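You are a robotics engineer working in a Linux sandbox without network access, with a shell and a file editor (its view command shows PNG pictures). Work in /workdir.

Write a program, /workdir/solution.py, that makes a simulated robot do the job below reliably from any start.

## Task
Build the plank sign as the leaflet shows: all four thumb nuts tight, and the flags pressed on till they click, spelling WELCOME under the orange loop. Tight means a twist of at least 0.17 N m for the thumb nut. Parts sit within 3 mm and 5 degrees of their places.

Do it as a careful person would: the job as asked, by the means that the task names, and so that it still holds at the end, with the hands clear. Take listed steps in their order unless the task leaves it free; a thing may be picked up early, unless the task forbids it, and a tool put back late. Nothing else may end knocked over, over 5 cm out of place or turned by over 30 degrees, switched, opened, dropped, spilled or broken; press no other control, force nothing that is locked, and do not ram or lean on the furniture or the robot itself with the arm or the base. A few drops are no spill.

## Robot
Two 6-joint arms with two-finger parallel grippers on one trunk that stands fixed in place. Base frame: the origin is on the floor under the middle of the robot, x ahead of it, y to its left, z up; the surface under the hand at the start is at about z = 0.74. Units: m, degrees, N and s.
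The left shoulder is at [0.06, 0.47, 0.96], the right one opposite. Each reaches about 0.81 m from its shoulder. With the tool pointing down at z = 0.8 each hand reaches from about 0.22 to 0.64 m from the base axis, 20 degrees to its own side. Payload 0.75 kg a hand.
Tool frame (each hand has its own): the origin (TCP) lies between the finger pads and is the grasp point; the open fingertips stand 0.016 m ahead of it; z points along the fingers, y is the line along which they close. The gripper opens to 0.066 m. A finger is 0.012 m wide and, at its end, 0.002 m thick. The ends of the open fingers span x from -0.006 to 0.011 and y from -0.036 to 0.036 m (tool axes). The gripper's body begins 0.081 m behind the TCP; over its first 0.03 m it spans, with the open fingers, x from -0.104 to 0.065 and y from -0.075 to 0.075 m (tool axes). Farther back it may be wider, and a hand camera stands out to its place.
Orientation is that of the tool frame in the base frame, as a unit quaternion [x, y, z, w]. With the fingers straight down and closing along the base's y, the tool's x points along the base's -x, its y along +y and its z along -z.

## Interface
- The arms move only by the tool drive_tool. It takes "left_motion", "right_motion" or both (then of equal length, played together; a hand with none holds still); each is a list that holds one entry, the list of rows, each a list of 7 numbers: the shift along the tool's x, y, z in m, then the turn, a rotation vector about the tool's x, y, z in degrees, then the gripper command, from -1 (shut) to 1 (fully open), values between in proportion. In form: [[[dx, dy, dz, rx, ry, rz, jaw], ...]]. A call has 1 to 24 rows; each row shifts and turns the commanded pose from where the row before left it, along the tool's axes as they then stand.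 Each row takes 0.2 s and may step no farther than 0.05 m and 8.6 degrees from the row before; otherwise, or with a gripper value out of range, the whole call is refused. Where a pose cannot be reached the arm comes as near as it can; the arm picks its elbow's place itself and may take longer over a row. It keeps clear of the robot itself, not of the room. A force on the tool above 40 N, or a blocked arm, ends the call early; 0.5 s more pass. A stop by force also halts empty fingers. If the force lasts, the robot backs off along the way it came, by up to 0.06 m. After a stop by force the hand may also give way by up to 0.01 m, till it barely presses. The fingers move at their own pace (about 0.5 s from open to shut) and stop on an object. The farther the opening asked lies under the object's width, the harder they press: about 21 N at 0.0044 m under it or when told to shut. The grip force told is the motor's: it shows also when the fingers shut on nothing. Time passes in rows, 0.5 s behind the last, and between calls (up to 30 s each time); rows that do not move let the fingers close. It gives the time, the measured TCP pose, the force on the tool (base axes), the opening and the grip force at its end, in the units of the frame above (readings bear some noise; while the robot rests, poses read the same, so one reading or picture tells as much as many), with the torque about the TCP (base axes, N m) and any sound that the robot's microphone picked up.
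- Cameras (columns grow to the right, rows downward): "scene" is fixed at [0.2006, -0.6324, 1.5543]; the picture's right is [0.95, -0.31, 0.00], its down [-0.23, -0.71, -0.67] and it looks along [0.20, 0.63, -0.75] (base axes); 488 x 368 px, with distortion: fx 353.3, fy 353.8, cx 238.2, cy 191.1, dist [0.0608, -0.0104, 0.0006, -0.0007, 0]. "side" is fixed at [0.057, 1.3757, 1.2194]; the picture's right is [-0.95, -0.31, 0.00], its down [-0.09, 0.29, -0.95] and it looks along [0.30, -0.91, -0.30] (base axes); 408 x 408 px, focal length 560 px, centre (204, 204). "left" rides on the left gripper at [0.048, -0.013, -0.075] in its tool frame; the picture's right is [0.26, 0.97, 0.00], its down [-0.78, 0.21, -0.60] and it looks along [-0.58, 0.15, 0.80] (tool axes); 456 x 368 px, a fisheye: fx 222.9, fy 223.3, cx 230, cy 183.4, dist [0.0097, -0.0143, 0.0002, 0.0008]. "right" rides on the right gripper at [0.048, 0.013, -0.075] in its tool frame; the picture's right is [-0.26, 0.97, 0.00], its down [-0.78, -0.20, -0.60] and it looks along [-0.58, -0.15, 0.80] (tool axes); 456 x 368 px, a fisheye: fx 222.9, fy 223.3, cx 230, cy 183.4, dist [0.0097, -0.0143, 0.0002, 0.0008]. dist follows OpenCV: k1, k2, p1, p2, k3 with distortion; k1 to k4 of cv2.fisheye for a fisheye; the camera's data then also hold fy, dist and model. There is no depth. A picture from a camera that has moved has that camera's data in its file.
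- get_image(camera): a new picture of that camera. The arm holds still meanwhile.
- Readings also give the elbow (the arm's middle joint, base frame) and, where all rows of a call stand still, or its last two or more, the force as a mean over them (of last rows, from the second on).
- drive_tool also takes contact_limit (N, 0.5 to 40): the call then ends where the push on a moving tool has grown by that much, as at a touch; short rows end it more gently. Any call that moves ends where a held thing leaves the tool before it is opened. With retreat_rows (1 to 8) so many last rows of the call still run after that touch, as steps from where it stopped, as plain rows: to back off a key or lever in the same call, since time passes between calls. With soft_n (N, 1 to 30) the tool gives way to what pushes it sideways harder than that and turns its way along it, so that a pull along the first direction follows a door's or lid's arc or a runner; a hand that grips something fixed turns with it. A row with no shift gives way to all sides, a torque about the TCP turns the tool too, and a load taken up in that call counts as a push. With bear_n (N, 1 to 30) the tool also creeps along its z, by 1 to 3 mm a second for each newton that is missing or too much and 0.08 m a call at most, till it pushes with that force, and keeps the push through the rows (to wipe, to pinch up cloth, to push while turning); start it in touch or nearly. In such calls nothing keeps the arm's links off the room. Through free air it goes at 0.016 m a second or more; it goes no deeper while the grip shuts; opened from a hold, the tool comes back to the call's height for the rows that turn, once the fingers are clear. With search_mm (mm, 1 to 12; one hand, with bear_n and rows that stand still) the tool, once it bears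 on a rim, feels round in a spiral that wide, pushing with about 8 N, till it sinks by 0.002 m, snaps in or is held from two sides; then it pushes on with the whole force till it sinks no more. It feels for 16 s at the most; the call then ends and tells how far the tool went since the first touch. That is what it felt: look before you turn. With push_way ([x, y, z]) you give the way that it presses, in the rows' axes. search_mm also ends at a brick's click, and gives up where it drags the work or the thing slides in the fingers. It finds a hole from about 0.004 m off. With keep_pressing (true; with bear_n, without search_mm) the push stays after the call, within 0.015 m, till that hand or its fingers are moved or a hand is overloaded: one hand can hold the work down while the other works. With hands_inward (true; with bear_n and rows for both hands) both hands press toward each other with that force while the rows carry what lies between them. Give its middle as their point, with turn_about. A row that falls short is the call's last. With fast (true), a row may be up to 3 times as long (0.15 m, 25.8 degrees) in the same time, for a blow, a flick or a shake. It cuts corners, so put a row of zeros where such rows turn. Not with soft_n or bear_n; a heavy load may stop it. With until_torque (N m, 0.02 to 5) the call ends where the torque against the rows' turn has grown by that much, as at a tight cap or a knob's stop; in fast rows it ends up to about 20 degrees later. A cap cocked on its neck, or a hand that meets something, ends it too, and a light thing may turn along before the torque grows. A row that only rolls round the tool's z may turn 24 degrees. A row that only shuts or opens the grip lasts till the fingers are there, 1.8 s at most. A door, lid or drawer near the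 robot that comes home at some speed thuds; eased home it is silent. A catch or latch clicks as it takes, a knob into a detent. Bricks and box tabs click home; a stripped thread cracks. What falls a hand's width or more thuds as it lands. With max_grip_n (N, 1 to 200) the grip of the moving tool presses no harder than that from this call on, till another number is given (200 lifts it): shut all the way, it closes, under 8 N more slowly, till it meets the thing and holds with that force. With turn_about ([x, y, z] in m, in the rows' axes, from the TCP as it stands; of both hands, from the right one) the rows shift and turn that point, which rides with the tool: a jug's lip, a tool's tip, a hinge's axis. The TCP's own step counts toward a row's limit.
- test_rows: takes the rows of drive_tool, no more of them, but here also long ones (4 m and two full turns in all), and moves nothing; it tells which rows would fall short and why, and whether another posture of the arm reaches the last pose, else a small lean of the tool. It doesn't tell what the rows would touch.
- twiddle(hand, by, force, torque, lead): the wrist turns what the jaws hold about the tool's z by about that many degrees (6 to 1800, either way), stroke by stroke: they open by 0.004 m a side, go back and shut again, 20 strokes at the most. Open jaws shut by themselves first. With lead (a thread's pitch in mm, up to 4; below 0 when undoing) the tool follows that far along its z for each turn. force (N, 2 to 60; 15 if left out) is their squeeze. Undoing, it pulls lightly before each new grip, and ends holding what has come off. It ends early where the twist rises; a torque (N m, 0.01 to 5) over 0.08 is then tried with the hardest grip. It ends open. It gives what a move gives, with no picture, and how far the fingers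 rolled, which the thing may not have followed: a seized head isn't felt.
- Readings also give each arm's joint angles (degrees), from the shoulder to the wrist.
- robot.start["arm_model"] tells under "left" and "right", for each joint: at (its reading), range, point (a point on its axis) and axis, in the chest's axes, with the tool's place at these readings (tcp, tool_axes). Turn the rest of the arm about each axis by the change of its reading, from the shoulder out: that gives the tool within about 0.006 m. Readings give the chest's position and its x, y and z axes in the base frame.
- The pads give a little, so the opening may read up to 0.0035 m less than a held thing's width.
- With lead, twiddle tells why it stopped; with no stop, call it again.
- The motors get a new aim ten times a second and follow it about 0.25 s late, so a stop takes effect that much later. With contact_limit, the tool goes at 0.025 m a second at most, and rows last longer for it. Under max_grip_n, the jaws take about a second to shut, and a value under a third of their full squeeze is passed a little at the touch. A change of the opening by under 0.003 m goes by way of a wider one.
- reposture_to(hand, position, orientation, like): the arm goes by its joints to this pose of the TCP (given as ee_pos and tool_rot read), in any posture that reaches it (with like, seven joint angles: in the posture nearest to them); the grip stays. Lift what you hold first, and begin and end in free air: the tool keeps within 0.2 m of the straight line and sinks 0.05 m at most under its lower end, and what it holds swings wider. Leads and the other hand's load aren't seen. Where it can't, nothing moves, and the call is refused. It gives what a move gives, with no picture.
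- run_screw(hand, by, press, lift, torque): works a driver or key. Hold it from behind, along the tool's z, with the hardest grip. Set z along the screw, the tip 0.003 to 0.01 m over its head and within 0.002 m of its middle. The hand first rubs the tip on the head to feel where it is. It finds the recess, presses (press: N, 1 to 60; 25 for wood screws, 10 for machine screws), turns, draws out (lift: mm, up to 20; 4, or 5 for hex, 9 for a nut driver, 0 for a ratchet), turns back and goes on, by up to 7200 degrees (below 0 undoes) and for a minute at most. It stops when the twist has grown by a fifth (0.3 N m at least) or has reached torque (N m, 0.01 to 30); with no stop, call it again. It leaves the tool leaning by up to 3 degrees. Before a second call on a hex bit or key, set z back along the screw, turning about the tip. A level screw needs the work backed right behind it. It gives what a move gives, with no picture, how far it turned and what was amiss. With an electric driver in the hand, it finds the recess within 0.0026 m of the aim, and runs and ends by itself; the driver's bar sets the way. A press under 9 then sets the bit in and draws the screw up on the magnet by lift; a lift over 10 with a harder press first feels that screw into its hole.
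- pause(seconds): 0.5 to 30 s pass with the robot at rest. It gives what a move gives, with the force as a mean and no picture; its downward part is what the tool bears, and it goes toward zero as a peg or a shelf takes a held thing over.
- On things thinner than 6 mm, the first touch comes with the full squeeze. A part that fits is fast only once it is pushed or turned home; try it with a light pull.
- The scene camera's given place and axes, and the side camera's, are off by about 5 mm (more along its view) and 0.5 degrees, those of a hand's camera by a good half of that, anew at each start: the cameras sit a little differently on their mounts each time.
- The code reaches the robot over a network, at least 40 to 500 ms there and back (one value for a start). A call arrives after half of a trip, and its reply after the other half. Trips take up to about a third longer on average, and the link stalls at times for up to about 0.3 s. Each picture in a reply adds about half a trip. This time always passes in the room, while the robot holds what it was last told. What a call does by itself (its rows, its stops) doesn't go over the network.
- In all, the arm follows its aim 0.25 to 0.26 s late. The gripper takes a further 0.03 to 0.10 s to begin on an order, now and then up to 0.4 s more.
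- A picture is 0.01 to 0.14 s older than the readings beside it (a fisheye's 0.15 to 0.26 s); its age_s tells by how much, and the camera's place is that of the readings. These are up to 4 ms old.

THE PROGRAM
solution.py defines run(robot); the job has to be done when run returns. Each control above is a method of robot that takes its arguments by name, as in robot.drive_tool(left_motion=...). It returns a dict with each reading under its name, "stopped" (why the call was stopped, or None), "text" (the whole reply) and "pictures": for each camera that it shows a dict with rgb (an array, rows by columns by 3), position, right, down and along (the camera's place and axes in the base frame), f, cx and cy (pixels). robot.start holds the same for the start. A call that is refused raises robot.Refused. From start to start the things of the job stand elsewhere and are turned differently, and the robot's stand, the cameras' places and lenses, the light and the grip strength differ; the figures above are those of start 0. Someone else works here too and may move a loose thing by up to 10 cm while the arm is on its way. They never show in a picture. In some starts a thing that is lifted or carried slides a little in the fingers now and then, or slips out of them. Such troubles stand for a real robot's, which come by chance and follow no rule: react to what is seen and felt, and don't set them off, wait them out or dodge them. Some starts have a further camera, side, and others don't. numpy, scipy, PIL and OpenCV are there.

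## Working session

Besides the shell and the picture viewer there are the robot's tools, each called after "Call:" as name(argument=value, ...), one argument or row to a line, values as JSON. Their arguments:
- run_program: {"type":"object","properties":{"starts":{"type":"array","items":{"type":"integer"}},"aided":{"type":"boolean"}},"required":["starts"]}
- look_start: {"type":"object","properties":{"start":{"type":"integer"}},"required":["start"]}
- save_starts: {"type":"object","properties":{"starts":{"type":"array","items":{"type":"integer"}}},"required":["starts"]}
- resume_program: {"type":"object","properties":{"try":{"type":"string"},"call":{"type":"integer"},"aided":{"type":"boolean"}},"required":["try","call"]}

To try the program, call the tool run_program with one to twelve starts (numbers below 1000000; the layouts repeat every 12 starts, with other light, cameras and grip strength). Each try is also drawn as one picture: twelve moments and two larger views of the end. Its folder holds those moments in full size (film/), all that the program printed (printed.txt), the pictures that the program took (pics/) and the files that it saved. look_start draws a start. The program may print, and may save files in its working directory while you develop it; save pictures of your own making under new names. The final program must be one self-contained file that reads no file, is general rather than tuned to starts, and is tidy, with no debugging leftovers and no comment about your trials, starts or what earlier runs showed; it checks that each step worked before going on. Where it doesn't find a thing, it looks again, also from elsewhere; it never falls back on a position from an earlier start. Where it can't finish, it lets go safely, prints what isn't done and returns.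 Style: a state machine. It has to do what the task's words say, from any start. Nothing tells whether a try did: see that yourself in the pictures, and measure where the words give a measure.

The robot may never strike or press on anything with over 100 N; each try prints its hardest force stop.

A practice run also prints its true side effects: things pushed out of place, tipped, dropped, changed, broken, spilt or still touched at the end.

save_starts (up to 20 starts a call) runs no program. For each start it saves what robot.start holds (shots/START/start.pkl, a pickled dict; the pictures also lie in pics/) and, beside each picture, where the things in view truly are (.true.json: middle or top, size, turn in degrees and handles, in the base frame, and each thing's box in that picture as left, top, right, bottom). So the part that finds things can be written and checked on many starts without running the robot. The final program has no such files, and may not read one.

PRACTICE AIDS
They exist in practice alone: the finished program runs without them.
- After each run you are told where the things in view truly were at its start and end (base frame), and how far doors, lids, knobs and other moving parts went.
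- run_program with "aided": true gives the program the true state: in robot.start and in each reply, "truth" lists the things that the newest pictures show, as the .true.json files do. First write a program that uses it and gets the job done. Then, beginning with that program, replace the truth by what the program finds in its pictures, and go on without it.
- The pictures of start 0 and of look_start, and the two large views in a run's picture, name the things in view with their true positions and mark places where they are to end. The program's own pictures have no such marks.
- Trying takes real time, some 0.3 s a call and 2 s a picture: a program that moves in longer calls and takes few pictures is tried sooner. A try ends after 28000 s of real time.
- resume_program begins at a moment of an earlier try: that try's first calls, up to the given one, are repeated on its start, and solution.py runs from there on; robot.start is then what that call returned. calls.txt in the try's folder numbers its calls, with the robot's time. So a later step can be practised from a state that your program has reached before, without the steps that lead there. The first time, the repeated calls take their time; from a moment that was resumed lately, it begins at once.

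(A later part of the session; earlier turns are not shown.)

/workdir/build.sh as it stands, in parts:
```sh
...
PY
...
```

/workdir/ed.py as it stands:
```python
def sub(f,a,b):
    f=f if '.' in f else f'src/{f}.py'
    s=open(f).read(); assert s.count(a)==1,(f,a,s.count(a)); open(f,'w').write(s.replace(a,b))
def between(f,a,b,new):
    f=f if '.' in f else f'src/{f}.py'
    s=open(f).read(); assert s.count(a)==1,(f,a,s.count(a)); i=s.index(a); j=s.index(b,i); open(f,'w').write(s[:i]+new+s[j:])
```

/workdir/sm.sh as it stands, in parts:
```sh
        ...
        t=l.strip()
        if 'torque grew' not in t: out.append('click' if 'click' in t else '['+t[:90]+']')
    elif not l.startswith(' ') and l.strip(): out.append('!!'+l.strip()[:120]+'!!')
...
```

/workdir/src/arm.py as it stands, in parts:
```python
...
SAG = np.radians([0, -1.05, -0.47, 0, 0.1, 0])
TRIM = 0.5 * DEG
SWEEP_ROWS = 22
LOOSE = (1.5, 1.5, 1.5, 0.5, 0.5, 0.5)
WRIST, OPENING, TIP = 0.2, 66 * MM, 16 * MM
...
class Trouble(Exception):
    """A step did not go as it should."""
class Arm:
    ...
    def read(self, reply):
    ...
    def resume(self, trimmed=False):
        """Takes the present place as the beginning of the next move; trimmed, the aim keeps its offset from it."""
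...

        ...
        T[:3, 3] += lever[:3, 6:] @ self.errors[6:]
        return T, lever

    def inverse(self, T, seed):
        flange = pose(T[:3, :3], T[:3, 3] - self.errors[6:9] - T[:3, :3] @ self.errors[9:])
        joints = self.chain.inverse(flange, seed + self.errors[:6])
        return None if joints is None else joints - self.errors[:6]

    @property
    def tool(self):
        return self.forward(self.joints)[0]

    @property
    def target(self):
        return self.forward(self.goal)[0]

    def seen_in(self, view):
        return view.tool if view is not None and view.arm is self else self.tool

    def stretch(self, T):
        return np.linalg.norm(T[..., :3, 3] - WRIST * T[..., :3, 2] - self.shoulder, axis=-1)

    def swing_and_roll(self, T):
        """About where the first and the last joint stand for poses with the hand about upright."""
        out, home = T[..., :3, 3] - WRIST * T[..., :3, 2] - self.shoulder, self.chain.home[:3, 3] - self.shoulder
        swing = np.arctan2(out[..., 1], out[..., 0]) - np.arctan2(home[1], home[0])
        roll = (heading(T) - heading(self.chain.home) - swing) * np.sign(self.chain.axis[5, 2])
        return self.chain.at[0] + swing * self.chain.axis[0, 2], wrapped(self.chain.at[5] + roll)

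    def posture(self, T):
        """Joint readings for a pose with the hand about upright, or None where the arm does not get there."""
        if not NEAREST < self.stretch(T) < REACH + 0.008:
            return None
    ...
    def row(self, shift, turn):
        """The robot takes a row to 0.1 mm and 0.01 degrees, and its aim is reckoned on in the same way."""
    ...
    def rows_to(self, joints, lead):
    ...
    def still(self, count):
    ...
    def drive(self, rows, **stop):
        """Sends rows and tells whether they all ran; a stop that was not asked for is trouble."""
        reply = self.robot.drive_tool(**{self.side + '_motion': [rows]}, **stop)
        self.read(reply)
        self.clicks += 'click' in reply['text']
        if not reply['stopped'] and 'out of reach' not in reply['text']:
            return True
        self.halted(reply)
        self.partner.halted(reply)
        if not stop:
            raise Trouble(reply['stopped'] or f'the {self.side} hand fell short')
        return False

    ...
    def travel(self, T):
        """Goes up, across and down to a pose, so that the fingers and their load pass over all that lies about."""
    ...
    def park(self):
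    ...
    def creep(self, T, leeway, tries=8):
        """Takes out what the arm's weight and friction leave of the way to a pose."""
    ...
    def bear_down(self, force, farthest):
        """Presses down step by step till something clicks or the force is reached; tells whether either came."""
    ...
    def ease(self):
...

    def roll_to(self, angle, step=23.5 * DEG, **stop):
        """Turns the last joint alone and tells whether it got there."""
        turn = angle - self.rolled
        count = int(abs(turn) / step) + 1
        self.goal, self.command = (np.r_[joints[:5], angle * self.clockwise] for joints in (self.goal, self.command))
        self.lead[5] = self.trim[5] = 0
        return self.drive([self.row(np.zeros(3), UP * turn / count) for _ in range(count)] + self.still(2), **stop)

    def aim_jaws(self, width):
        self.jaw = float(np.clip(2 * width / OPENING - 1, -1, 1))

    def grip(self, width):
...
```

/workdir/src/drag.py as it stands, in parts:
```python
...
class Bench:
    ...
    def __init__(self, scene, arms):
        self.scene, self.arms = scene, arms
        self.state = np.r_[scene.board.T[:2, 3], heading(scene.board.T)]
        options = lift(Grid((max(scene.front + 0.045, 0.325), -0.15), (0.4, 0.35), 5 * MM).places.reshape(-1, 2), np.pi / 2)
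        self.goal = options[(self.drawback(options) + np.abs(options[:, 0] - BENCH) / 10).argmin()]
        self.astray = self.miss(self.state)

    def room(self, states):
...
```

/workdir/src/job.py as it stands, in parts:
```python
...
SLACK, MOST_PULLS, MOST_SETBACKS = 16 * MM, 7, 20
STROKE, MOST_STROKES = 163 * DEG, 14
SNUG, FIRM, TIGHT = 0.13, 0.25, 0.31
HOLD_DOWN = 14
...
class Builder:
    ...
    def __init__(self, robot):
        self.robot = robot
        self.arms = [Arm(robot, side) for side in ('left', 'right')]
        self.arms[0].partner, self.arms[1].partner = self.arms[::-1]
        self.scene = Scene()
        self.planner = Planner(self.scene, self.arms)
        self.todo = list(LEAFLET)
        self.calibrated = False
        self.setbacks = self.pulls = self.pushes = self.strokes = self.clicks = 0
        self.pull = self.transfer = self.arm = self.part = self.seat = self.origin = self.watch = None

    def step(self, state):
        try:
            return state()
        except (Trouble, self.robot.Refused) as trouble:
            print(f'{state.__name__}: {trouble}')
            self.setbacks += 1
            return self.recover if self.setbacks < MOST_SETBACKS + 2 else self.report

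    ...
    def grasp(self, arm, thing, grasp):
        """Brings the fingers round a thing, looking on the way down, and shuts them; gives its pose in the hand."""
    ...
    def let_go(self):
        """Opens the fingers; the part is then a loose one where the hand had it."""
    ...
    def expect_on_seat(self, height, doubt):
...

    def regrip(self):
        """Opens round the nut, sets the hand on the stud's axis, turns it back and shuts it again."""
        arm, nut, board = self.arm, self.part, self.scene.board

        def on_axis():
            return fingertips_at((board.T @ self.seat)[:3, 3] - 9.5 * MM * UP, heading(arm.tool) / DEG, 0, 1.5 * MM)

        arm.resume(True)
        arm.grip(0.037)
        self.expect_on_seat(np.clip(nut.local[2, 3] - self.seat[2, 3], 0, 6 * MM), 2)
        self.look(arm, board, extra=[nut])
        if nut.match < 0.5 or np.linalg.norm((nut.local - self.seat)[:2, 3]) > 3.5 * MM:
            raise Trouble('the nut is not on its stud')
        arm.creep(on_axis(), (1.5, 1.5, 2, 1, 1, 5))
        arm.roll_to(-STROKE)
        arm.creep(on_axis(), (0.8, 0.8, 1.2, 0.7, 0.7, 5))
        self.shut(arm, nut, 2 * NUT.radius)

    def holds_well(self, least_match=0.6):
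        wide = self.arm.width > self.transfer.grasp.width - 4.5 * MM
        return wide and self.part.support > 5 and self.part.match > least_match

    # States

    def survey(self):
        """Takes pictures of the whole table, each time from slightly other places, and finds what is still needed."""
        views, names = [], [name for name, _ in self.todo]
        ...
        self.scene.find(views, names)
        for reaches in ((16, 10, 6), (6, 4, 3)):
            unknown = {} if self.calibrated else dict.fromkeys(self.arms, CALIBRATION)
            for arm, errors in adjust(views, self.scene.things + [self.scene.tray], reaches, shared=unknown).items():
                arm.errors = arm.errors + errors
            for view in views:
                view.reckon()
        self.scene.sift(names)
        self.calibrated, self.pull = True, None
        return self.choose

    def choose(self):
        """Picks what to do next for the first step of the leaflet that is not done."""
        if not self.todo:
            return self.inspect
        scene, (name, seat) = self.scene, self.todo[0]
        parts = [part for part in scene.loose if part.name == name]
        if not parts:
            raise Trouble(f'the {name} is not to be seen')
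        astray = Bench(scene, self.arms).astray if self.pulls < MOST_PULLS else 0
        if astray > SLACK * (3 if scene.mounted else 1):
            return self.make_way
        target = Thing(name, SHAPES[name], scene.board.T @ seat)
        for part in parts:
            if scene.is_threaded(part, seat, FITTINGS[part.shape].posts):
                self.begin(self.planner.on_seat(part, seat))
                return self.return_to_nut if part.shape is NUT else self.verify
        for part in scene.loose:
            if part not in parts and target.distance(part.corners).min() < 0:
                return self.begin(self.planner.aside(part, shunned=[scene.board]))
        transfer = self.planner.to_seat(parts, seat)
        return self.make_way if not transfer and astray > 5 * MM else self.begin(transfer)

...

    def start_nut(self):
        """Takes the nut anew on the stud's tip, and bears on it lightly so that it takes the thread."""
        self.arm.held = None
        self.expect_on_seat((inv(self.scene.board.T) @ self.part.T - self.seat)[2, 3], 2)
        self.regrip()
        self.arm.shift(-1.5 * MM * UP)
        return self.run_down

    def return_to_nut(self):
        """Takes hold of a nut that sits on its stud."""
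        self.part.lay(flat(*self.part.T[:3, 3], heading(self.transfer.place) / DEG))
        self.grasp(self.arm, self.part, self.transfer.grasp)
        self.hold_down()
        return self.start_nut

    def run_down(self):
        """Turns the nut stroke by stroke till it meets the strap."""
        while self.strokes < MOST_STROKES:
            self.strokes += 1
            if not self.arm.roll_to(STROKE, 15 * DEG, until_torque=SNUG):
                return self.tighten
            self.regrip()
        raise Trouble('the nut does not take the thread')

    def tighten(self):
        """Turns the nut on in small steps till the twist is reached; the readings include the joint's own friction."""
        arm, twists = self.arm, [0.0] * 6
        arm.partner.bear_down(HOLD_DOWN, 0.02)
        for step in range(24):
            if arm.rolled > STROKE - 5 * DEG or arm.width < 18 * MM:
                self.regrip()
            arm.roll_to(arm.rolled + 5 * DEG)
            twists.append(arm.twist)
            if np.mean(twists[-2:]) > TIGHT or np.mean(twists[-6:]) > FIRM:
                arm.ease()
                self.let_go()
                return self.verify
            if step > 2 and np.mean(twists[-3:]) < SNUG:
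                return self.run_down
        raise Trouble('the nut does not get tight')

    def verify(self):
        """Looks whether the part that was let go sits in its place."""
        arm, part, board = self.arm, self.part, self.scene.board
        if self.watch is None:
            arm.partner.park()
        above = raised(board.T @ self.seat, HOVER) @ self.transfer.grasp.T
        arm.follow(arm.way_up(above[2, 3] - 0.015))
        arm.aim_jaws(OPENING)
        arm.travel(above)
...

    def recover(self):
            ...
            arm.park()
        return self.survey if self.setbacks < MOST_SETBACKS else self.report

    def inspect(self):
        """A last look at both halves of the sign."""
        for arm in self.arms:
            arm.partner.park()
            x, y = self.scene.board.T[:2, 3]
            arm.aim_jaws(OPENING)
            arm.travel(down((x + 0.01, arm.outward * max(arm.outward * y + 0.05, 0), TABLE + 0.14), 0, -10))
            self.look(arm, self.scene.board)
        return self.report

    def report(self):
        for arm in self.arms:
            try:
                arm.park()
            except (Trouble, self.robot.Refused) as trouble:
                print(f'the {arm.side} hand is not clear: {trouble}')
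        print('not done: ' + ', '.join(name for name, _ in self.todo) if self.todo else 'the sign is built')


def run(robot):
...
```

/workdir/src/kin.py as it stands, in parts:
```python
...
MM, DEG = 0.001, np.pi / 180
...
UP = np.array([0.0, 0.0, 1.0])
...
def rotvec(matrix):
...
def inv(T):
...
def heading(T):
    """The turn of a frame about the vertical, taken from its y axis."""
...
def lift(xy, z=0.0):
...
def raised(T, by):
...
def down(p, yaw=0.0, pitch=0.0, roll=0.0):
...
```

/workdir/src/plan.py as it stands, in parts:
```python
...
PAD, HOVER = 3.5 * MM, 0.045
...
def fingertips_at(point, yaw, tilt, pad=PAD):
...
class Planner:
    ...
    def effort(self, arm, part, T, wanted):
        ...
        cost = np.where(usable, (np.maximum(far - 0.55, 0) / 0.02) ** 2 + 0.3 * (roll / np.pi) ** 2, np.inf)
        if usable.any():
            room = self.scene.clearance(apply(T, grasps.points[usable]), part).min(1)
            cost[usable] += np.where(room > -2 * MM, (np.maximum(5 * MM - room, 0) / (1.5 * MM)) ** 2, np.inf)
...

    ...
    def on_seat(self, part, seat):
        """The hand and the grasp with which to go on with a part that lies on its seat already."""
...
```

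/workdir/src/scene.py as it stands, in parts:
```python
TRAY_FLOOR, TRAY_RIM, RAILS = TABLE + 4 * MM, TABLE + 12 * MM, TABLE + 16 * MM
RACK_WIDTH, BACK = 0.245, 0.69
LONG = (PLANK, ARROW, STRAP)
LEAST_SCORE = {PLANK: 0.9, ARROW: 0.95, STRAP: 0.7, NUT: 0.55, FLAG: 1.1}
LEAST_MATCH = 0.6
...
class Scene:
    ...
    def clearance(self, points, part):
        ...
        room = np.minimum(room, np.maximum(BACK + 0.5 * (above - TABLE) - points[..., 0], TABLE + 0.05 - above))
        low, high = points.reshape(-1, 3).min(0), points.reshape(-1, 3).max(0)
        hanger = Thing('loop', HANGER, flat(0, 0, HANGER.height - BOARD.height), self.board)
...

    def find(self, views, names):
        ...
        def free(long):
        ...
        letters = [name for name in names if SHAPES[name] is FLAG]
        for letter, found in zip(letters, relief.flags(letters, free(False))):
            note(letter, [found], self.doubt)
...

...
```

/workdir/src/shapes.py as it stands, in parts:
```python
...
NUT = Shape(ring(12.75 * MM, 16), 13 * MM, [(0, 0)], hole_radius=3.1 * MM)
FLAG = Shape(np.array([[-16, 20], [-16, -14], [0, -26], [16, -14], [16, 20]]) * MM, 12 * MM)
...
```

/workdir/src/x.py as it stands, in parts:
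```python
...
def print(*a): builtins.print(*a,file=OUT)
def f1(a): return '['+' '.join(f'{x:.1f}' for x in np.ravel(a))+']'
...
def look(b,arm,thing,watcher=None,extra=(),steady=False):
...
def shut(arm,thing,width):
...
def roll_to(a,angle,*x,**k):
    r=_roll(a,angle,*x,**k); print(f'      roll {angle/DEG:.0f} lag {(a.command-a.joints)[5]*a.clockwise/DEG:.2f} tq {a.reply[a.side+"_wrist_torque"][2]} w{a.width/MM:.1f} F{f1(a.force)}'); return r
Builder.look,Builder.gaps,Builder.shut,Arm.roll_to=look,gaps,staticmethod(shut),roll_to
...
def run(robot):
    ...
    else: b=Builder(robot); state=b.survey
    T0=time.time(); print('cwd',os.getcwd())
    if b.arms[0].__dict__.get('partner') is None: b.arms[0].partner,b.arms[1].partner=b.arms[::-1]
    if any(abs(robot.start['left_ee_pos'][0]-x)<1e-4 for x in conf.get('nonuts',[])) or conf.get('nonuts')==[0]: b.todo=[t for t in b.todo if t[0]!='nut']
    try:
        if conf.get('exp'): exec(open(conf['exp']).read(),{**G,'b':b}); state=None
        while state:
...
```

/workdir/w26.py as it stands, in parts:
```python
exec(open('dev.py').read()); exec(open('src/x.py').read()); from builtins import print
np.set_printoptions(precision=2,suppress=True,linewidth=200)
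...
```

View /workdir/v/a.png

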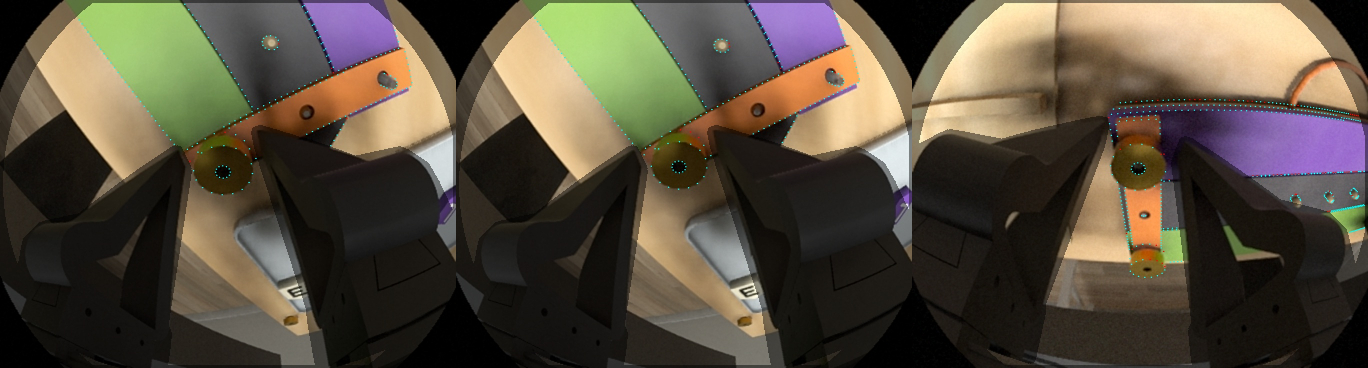

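```bash
cd /workdir; cat > e1.py <<'EOF'
from ed import *
sub('arm',"self.clicks += 'click' in reply['text']","self.clicks += 'click' in reply['text'] or 'snap' in reply['text']")
between('arm',"    def roll_to(self","    def aim_jaws",'''    @property
    def wound_up(self):
        """The twist with which the last joint pulls clockwise, from how far it lags behind its command."""
        return (self.command - self.joints)[5] * self.clockwise * WRIST_STIFFNESS

    def roll_to(self, angle, step=23.5 * DEG, **stop):
        """Turns the last joint and tells whether it got there. That shakes the other joints loose, so they are eased."""
        turn = angle - self.rolled
        count = int(abs(turn) / step) + 1
        self.resume(self.adrift)
        self.trim[5] = 0
        rows = self.rows_to(np.r_[self.joints[:5], self.command[5]], np.zeros(6))
        self.goal[5] = self.command[5] = angle * self.clockwise
        rows += [self.row(np.zeros(3), UP * turn / count) for _ in range(count)]
        return self.drive((rows + self.still(2))[:24], **stop)

''')
sub('arm',"TRIM = 0.5 * DEG\n","TRIM = 0.5 * DEG\nWRIST_STIFFNESS = 0.16 / DEG\n")
between('job',"    def regrip(self):","    def holds_well",'''    def regrip(self):
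        """Opens round the nut, sets the hand on the stud's axis, turns it back and shuts it again.

        Gives the twist that the wrist shows while it turns nothing.
        """
        arm, nut, board = self.arm, self.part, self.scene.board

        def on_axis(depth):
            tips = (board.T @ raised(self.seat, 0.7 * height - depth))[:3, 3]
            return fingertips_at(tips, heading(arm.tool) / DEG, 0, 1.5 * MM)

        arm.resume(True)
        arm.grip(0.037)
        self.expect_on_seat(np.clip(nut.local[2, 3] - self.seat[2, 3], 0, 6 * MM), 2)
        self.look(arm, board, extra=[nut])
        if nut.match < 0.5 or np.linalg.norm((nut.local - self.seat)[:2, 3]) > 3.5 * MM:
            raise Trouble('the nut is not on its stud')
        height = np.clip(nut.local[2, 3] - self.seat[2, 3] - 1 * MM, 0, 5 * MM)
        arm.creep(on_axis(7 * MM), (2, 2, 2.5, 1, 1, 5))
        arm.roll_to(-STROKE)
        idle = arm.wound_up
        arm.creep(on_axis(8.2 * MM), (0.9, 0.9, 1.3, 0.7, 0.7, 5))
        self.shut(arm, nut, 2 * NUT.radius)
        return idle

''')
between('job',"    def start_nut(self):","    def return_to_nut",'''    def start_nut(self):
        """Takes the nut anew, now that it sits on the stud."""
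        self.expect_on_seat((inv(self.scene.board.T) @ self.part.T - self.seat)[2, 3], 2)
        self.arm.held = None
        self.regrip()
        return self.run_down

''')
sub('job',"15 * DEG, until_torque=SNUG","16 * DEG, until_torque=SNUG")
between('job',"    def tighten(self):","    def verify(self):",'''    def tighten(self):
        """Takes a new grip and turns the nut on in small steps till the twist is reached or the fingers slip."""
        arm, twists = self.arm, []
        arm.partner.bear_down(HOLD_DOWN, 0.02)
        idle = self.regrip()
        while len(twists) < 10 and arm.width > 20 * MM:
            arm.roll_to(arm.rolled + 4 * DEG)
            twists.append(0.7 * (arm.wound_up - idle) + 0.3 * arm.twist)
            if twists[-1] > TIGHT or sum(twist > FIRM for twist in twists) > 3:
                arm.ease()
                self.let_go()
                return self.verify
            if len(twists) > 2 and max(twists) < SNUG:
                return self.run_down
        self.strokes += 2
        if self.strokes > MOST_STROKES + 4:
            raise Trouble('the nut does not get tight')
        return self.tighten

''')
sub('job',"SNUG, FIRM, TIGHT = 0.13, 0.25, 0.31","SNUG, FIRM, TIGHT = 0.13, 0.27, 0.34")
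between('job',"    def inspect(self):","    def report(self):",'''    def inspect(self):
        """A last look along the flags; one that has come off is put on again."""
        self.inspected, scene = True, self.scene
        flags = [part for part in scene.mounted if part.shape is FLAG]
        flags.sort(key=lambda flag: flag.local[0, 3])
        for group in (flags[:4], flags[4:]):
            transfer = self.planner.on_seat(group[1], group[1].expected)
            arm = transfer.arm
            arm.partner.park()
            arm.aim_jaws(OPENING)
            arm.travel(raised(transfer.place, HOVER) @ transfer.grasp.T)
            self.look(arm, scene.board)
            for flag in group:
                if flag.support > 15 and flag.match < 0.4:
                    scene.mounted.remove(flag)
                    self.todo.append((flag.name, flag.expected))
        return self.survey if self.todo else self.report

''')
sub('job',"""        if not self.todo:
            return self.inspect
""","""        if not self.todo:
            return self.report if self.inspected else self.inspect
""")
sub('job',"self.calibrated = False\n","self.calibrated = self.lacking = self.inspected = False\n")
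sub('job',"""        self.calibrated, self.pull = True, None
        return self.choose
""","""        self.calibrated, self.pull = True, None
        self.lacking = len(self.scene.loose) < len(names) and not self.lacking
        if self.lacking:
            raise Trouble('not all parts are to be seen')
        return self.choose
""")
sub('job',"return self.survey if self.setbacks < MOST_SETBACKS else self.report","return self.survey if self.todo and self.setbacks < MOST_SETBACKS else self.report")
sub('job',"""        except (Trouble, self.robot.Refused) as trouble:
            print(f'{state.__name__}: {trouble}')
            self.setbacks += 1
""","""        except (Trouble, self.robot.Refused, np.linalg.LinAlgError) as trouble:
            print(f'{state.__name__}: {trouble}')
            self.setbacks += 1
            if state in (self.fetch, self.relay, self.present, self.thread):
                self.planner.failures.append((self.arm, self.arm.target))
""")
sub('plan',"self.scene, self.arms = scene, arms\n","self.scene, self.arms, self.failures = scene, arms, []\n")
sub('plan',"""        if usable.any():
            room""","""        for failed in (T for other, T in self.failures if other is arm):
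            apart = np.abs(tools - failed)
            cost += 4 * ((apart[:, :2, 3].max(1) < 0.02) & (apart[:, :3, :3].max((1, 2)) < 0.1))
        if usable.any():
            room""")
sub('plan',"""infinite where it is out of reach or has no room.\"\"\"""","""infinite where it is out of reach or has no room.

        A pose of the hand at which a step has failed before costs more.
        \"\"\"""")
sub('scene',"""        for letter, found in zip(letters, relief.flags(letters, free(False))):""","""        for letter, found in zip(letters, relief.flags(letters, free(False)) if letters else []):""")
sub('src/x.py',"""        if conf.get('exp'): exec(open(conf['exp']).read(),{**G,'b':b}); state=None""","""        exp=conf.get('exp',{}).get(os.getcwd().split('start')[-1])
        if exp: exec(open(exp).read(),{**G,'b':b}); state=None""")
sub('src/x.py',"""; print('cwd',os.getcwd())""","")
sub('src/x.py',"""    if any(abs(robot.start['left_ee_pos'][0]-x)<1e-4 for x in conf.get('nonuts',[])) or conf.get('nonuts')==[0]: b.todo=[t for t in b.todo if t[0]!='nut']
""","")
sub('src/x.py',"""lag {(a.command-a.joints)[5]*a.clockwise/DEG:.2f} tq {a.reply[a.side+"_wrist_torque"][2]} w{a.width/MM:.1f} F{f1(a.force)}""","""lag {a.wound_up:.2f} tq {a.twist} w{a.width/MM:.1f} p{f1(a.tool[:3,3]/MM)} F{f1(a.force)}""")
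sub('sm.sh',"'click' if 'click' in t","'snap' if 'snap' in t")
EOF
python3 e1.py; cat > v/reach.py <<'EOF'
R=b.robot.r
for arm in b.arms:
    for z,tilt in ((.77,0),(.83,0),(.77,30),(.9,0)):
        for reach in (.3,.36,.42,.48,.54,.575):
            s=f'{arm.side[0]} z{z} t{tilt} r{reach}: '
            for sw in range(56,100,4):
                d=np.array([np.cos(sw*DEG),-arm.outward*np.sin(sw*DEG)])
                T=down(lift(arm.shoulder[:2]+d*(reach+WRIST*np.sin(tilt*DEG)),z),-arm.outward*sw,tilt)
                q=arm.posture(T)
                if q is None: s+=' none'; continue
                rows=[]; A=arm.reading
                for W in (raised(T,.1),T):
                    st=inv(A)@W; rows.append([*st[:3,3].tolist(),*(rotvec(st[:3,:3])/DEG).tolist(),1]); A=W
                r=R.test_rows(**{arm.side+'_motion':[rows]}); t=r['text']
                if sw==56 and reach==.3 and z==.77 and tilt==0: print(t)
                if 'body' in t or 'short' in t and 'no row' not in t.lower():
                    s+=f' X{sw}'; 
                    if reach==.54: s+=' '+t[:200]
                    break
                s+=f' {sw}'
            print(s)
    break
arm=b.arms[1]
EOF
sed -i 's/for arm in b.arms:/for arm in b.arms[::-1]:/' v/reach.py; ./build.sh x; echo '{"setbacks":4,"wall":2700,"exp":{"12":"/workdir/v/reach.py"}}' > v/conf.json
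```

```text
(no output)
```

Call:
run_program(
  starts=[12],
  aided=true,
)

```text
start 12: the program ran to its end; ended at 16 s after 105 calls; force stops 0; side effects: none; picture: runs/030_start12/film.png
truly, at the start (base frame, m): sign backing board middle [0.471, 0.174, 0.758], turned -89.0 degrees; purple plank middle [0.447, 0.467, 0.76], turned 0.0 degrees; black plank middle [0.455, 0.535, 0.764], turned 0.0 degrees; green plank middle [0.447, 0.399, 0.76], turned 0.0 degrees; end strap middle [0.372, 0.597, 0.758], turned -90.0 degrees; end strap middle [0.532, 0.597, 0.758], turned -90.0 degrees; thumb nut middle [0.384, -0.134, 0.75], turned -50.0 degrees; thumb nut middle [0.418, -0.025, 0.746], turned -91.0 degrees; thumb nut middle [0.402, -0.219, 0.75], turned -142.0 degrees; thumb nut middle [0.318, -0.167, 0.75], turned -176.0 degrees; orange letter flag middle [0.339, 0.089, 0.746], turned 107.0 degrees; cream letter flag middle [0.626, 0.09, 0.746], turned -93.0 degrees; purple letter flag middle [0.423, -0.368, 0.746], turned -102.0 degrees; green letter flag middle [0.537, -0.315, 0.746], turned 79.0 degrees; yellow letter flag middle [0.288, -0.353, 0.746], turned -90.0 degrees; pink letter flag middle [0.487, -0.101, 0.75], turned 134.0 degrees
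truly, at the end (base frame, m): sign backing board middle [0.471, 0.174, 0.758], turned -89.0 degrees; purple plank middle [0.447, 0.467, 0.76], turned 0.0 degrees; black plank middle [0.455, 0.535, 0.764], turned 0.0 degrees; green plank middle [0.447, 0.399, 0.76], turned 0.0 degrees; end strap middle [0.372, 0.597, 0.758], turned -90.0 degrees; end strap middle [0.532, 0.597, 0.758], turned -90.0 degrees; thumb nut middle [0.384, -0.134, 0.75], turned -50.0 degrees; thumb nut middle [0.418, -0.025, 0.746], turned -91.0 degrees; thumb nut middle [0.402, -0.219, 0.75], turned -142.0 degrees; thumb nut middle [0.318, -0.167, 0.75], turned -176.0 degrees; orange letter flag middle [0.339, 0.089, 0.746], turned 107.0 degrees; cream letter flag middle [0.626, 0.09, 0.746], turned -93.0 degrees; purple letter flag middle [0.423, -0.368, 0.746], turned -102.0 degrees; green letter flag middle [0.537, -0.315, 0.746], turned 79.0 degrees; yellow letter flag middle [0.288, -0.353, 0.746], turned -90.0 degrees; pink letter flag middle [0.487, -0.101, 0.75], turned 134.0 degrees
setbacks 0 todo 16
```

```bash
cd /workdir; cut -c1-260 runs/030_start12/out.txt | grep -v '^   >' | head -50; grep '^   >' runs/030_start12/out.txt | cut -c8-150| sed 's/[0-9]\+/N/g' | sort | uniq -c | sort -rn | head
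```

```text
right hand would fall short: row 2 (row 2: the arm would meet the robot's body; short by 0.035 m and 0.0 degrees; no clear posture reaches the last pose from here; it does with the tool turned by [-3.0, 15.0, 0.0] degrees about the base axes)
r z0.77 t0 r0.3:  X56
r z0.77 t0 r0.36:  56 60 X64
r z0.77 t0 r0.42:  56 60 64 X68
r z0.77 t0 r0.48:  56 60 64 68 X72
r z0.77 t0 r0.54:  56 60 64 68 X72 right hand would fall short: row 2 (row 2: the arm would meet the robot's body; short by 0.039 m and 0.0 degrees; no clear posture reaches the last pose from here; it does with the tool turned by [5.0
r z0.77 t0 r0.575:  56 60 64 X68
r z0.83 t0 r0.3:  56 X60
r z0.83 t0 r0.36:  56 60 64 X68
r z0.83 t0 r0.42:  56 60 64 68 X72
r z0.83 t0 r0.48:  56 60 64 68 X72
r z0.83 t0 r0.54:  56 60 X64 right hand would fall short: row 1 (row 1: the arm would meet the other arm; short by 0.004 m and 1.0 degrees; another posture of the arm reaches the last pose)
r z0.83 t0 r0.575:  56 60 X64
r z0.77 t30 r0.3:  none none none none none none none none none none none
r z0.77 t30 r0.36:  none none none none none none none none none none none
r z0.77 t30 r0.42:  none none none none none none none none none none none
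r z0.77 t30 r0.48:  56 60 64 68 X72
r z0.77 t30 r0.54:  56 60 64 68 X72 right hand would fall short: row 2 (row 2: the arm would meet the robot's body; short by 0.003 m and 0.0 degrees; no clear posture reaches the last pose from here; it does with the tool turned by [4.0
r z0.77 t30 r0.575:  56 60 64 X68
r z0.9 t0 r0.3:  56 60 64 68 72 76 80 84 88 92 96
r z0.9 t0 r0.36:  56 60 64 68 72 76 80 84 88 92 96
r z0.9 t0 r0.42:  56 60 64 68 72 76 80 84 88 92 96
r z0.9 t0 r0.48:  56 60 64 68 72 76 80 84 88 92 96
r z0.9 t0 r0.54:  56 60 X64 right hand would fall short: row 1, 2 (row 1: the arm would meet the other arm; short by 0.018 m and 5.0 degrees; another posture of the arm reaches the last pose)
r z0.9 t0 r0.575:  none none none none none none none none none none none
```

```bash
cd /workdir; cat > e1.py <<'EOF'
from ed import *
sub('scene',"RACK_WIDTH, BACK = 0.245, 0.69\n","RACK_WIDTH, BACK = 0.245, 0.69\nTRUNK_FRONT, TRUNK_TOP = 0.14, 0.89\n")
sub('scene',"""        low, high = points.reshape""","""        room = np.minimum(room, np.maximum(points[..., 0] - TRUNK_FRONT, points[..., 2] - TRUNK_TOP))
        low, high = points.reshape""")
EOF
python3 e1.py; export OMP_NUM_THREADS=1; python3 mock.py 0 1 2 3 4 5 > /tmp/a.txt & python3 mock.py 6 7 8 9 10 11 > /tmp/b.txt; wait; cat /tmp/a.txt /tmp/b.txt | sed 's/(room[^)]*)//g' | cut -c1-330;  ./build.sh x; echo '{"setbacks":4,"wall":3000}' > v/conf.json
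```

```text
0 25s 26 W>l16:6 nu>r8:4 pulll0 pulll12 pu=l0:0 bl>l0:5 bl=l0:0 gr=l0:0 st=l0:1 st=l0:1 nu>r8:5 nu=l0:0 nu>r8:5 nu=l0:0 nu=r0:0 nu=r0:1 W=l16:4 E>r16:6 E=l0:0 L>r16:6 L=l0:0 C>r16:6 C=l0:1 O>r16:6 O=l0:0 M=r8:3 E>l43:10 E=l0:0
1 24s 25 M>r0:4 nu>r8:5 pullr0 pulll0 pu=l0:1 bl=l0:0 gr=l0:0 st=l0:1 st>l8:6 st=r0:1 nu>r8:5 nu=l0:0 nu>r8:5 nu=l0:0 nu=r0:0 nu>r37:9 nu=r0:0 W>r8:6 W=l0:0 E=r16:3 L=r8:1 C>r16:7 C=r0:1 O>r24:6 O=r0:0 M=r0:0 E=r16:3
2 27s 22 O>r0:4 nu>r0:4 pulll0 pullr0 pulll24 pullr0 pulll12 pu=l0:0 bl=l0:0 gr=l0:1 st>l0:6 st=r0:1 st=l0:1 nu=r0:0 nu=r0:0 nu>r0:5 nu=l0:0 nu>r24:6 nu=l0:0 W=r0:0 E=r0:0 L=r0:0 C=r0:1 O=r8:1 M=r8:3 E>r24:7 E=l0:0
3 35s 27 M>r8:5 nu>l24:6 nu>r0:4 pulll0 pullr0 pu=l0:0 bl=l0:0 gr=l0:0 st=l0:1 st>l0:6 st=r0:1 nu>r0:5 nu=l0:0 nu>r0:5 nu=l0:0 nu=r0:0 nu=r0:0 W>r0:5 W=l0:0 E>r0:5 E=l0:0 L>r16:6 L=l0:0 C>r0:6 C=l0:1 O>r0:5 O=l0:0 M=r8:1 E=r0:0
4 26s 25 C>r0:4 nu>r8:5 pulll24 pullr0 pu=l0:0 bl=l0:0 gr=l0:0 st=l0:1 st>l0:6 st=r0:1 nu>r0:5 nu=l0:0 nu>r0:5 nu=l0:0 nu=r0:0 nu>r24:6 nu=r0:0 W>r8:5 W=l0:0 E>r0:5 E=l0:0 L>r8:6 L=l0:0 C=r8:3 O=r8n:3 M=r0:0 E=r0:0
5 20s 23 pulll12 pulll0 pullr0 pu=l0:0 bl=l0:0 gr=l0:0 st>l0:6 st=r0:1 st=l0:1 nu=r0:0 nu=r0:0 nu>r0:5 nu=l0:0 nu>r0:5 nu=l0:0 W=r0:0 E>r0:4 E=r0:0 L=r8n:4 C=r8:4 O>r16:6 O=l0:0 M>r31:8 M=l0:0 E>r31:10 E=l8:2
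6 34s 28 nu>r0:4 nu>r0:4 nu>r24:6 pulll0 pullr12 pu=l0:0 bl>l0:5 bl=l0:0 gr=l0:0 st=l0:1 st=l16:5 nu>r0:5 nu=l0:0 nu>r0:5 nu=l0:0 nu=r0:0 nu>r8:5 nu=r0:0 W>r0:5 W=l0:0 E>r0:5 E=l0:0 L>r0:5 L=l0:0 C>r0:5 C=l0:1 O>r37:9 O=l0:0 M=r8:1 E=r0:1
7 36s 32 C>r16:5 L>r16:5 nu>r0:4 W>l24:8 W>l31:8 W>r24:6 E>r0:4 pulll0 pulll0 pullr0 pu=l0:0 bl>l0:5 bl=l0:0 gr=l0:0 st=l0:1 st=l16:5 nu>r0:5 nu=l0:0 nu>r0:5 nu=l0:0 nu>r37:8 nu=r0:0 nu>r37:8 nu=r0:0 W>r0:5 W=l0:0 E>r0:5 E=l0:0 L>r0:5 L=l0:0 C>r0:5 C=l0:1 O=r8:3 M=r8:1 E=r0:0
8 22s 24 O>r0:4 pulll0 pullr12 pulll12 pu=l0:0 bl=l0:0 gr=l0:0 st=l0:1 st>l0:6 st=r0:1 nu>r0:5 nu=l0:0 nu>r0:5 nu=l0:0 nu=r0:0 nu=r0:0 W>r0:5 W=l0:0 E=r16:5 L>r31:8 L=l0:0 C>r8:6 C=r0:1 O=r0:1 M=r0:0 E>r0n:9 E=r0:0
9 37s 30 E>r16:5 nu>r0:4 pulll0 pullr0 pu=l0:0 bl>l0:5 bl=l0:0 gr=l0:0 st=l0:1 st>l0:6 st=r0:1 nu>r0:4 nu=l0:0 nu>r0:5 nu=l0:0 nu>r8:5 nu=r0:0 nu>r37:9 nu=r0:0 W>r0:5 W=l0:0 E>r0:5 E=l0:0 L>l37:9 L=l0:0 C>r0:6 C=l0:1 O>r0:5 O=l0:0 M>r0:5 M=l0:0 E=r0:0
10 24s 25 M>r0:4 O>r8:5 nu>l0:4 pullr0 pulll0 pu=l0:0 bl=l0:0 gr=l0:0 st=l0:1 st>l0:6 st=r0:1 nu=l0:0 nu>r0:4 nu=l0:0 nu=r0:0 nu=r0:0 W>r24:7 W=l0:0 E>r0:5 E=l0:0 L>r37:9 L=l0:0 C=r8:2 O=r0:0 M=r0:1 E>r24:7 E=r0:0
11 27s 23 L>r8:4 C>r0:4 pulll0 pullr34 pulll0 pullr0 pu=l16:3 bl=l8:1 gr=l0:0 st=l0:1 st>l0:6 st=r0:1 nu>r0:5 nu=l0:0 nu>r8:5 nu=l0:0 nu>r16:5 nu=r0:0 nu>r24:6 nu=r0:0 W=r16:5 E=r8:2 L=r0:1 C=r0:1 O=r0:0 M=r0:0 E=r0:0
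```

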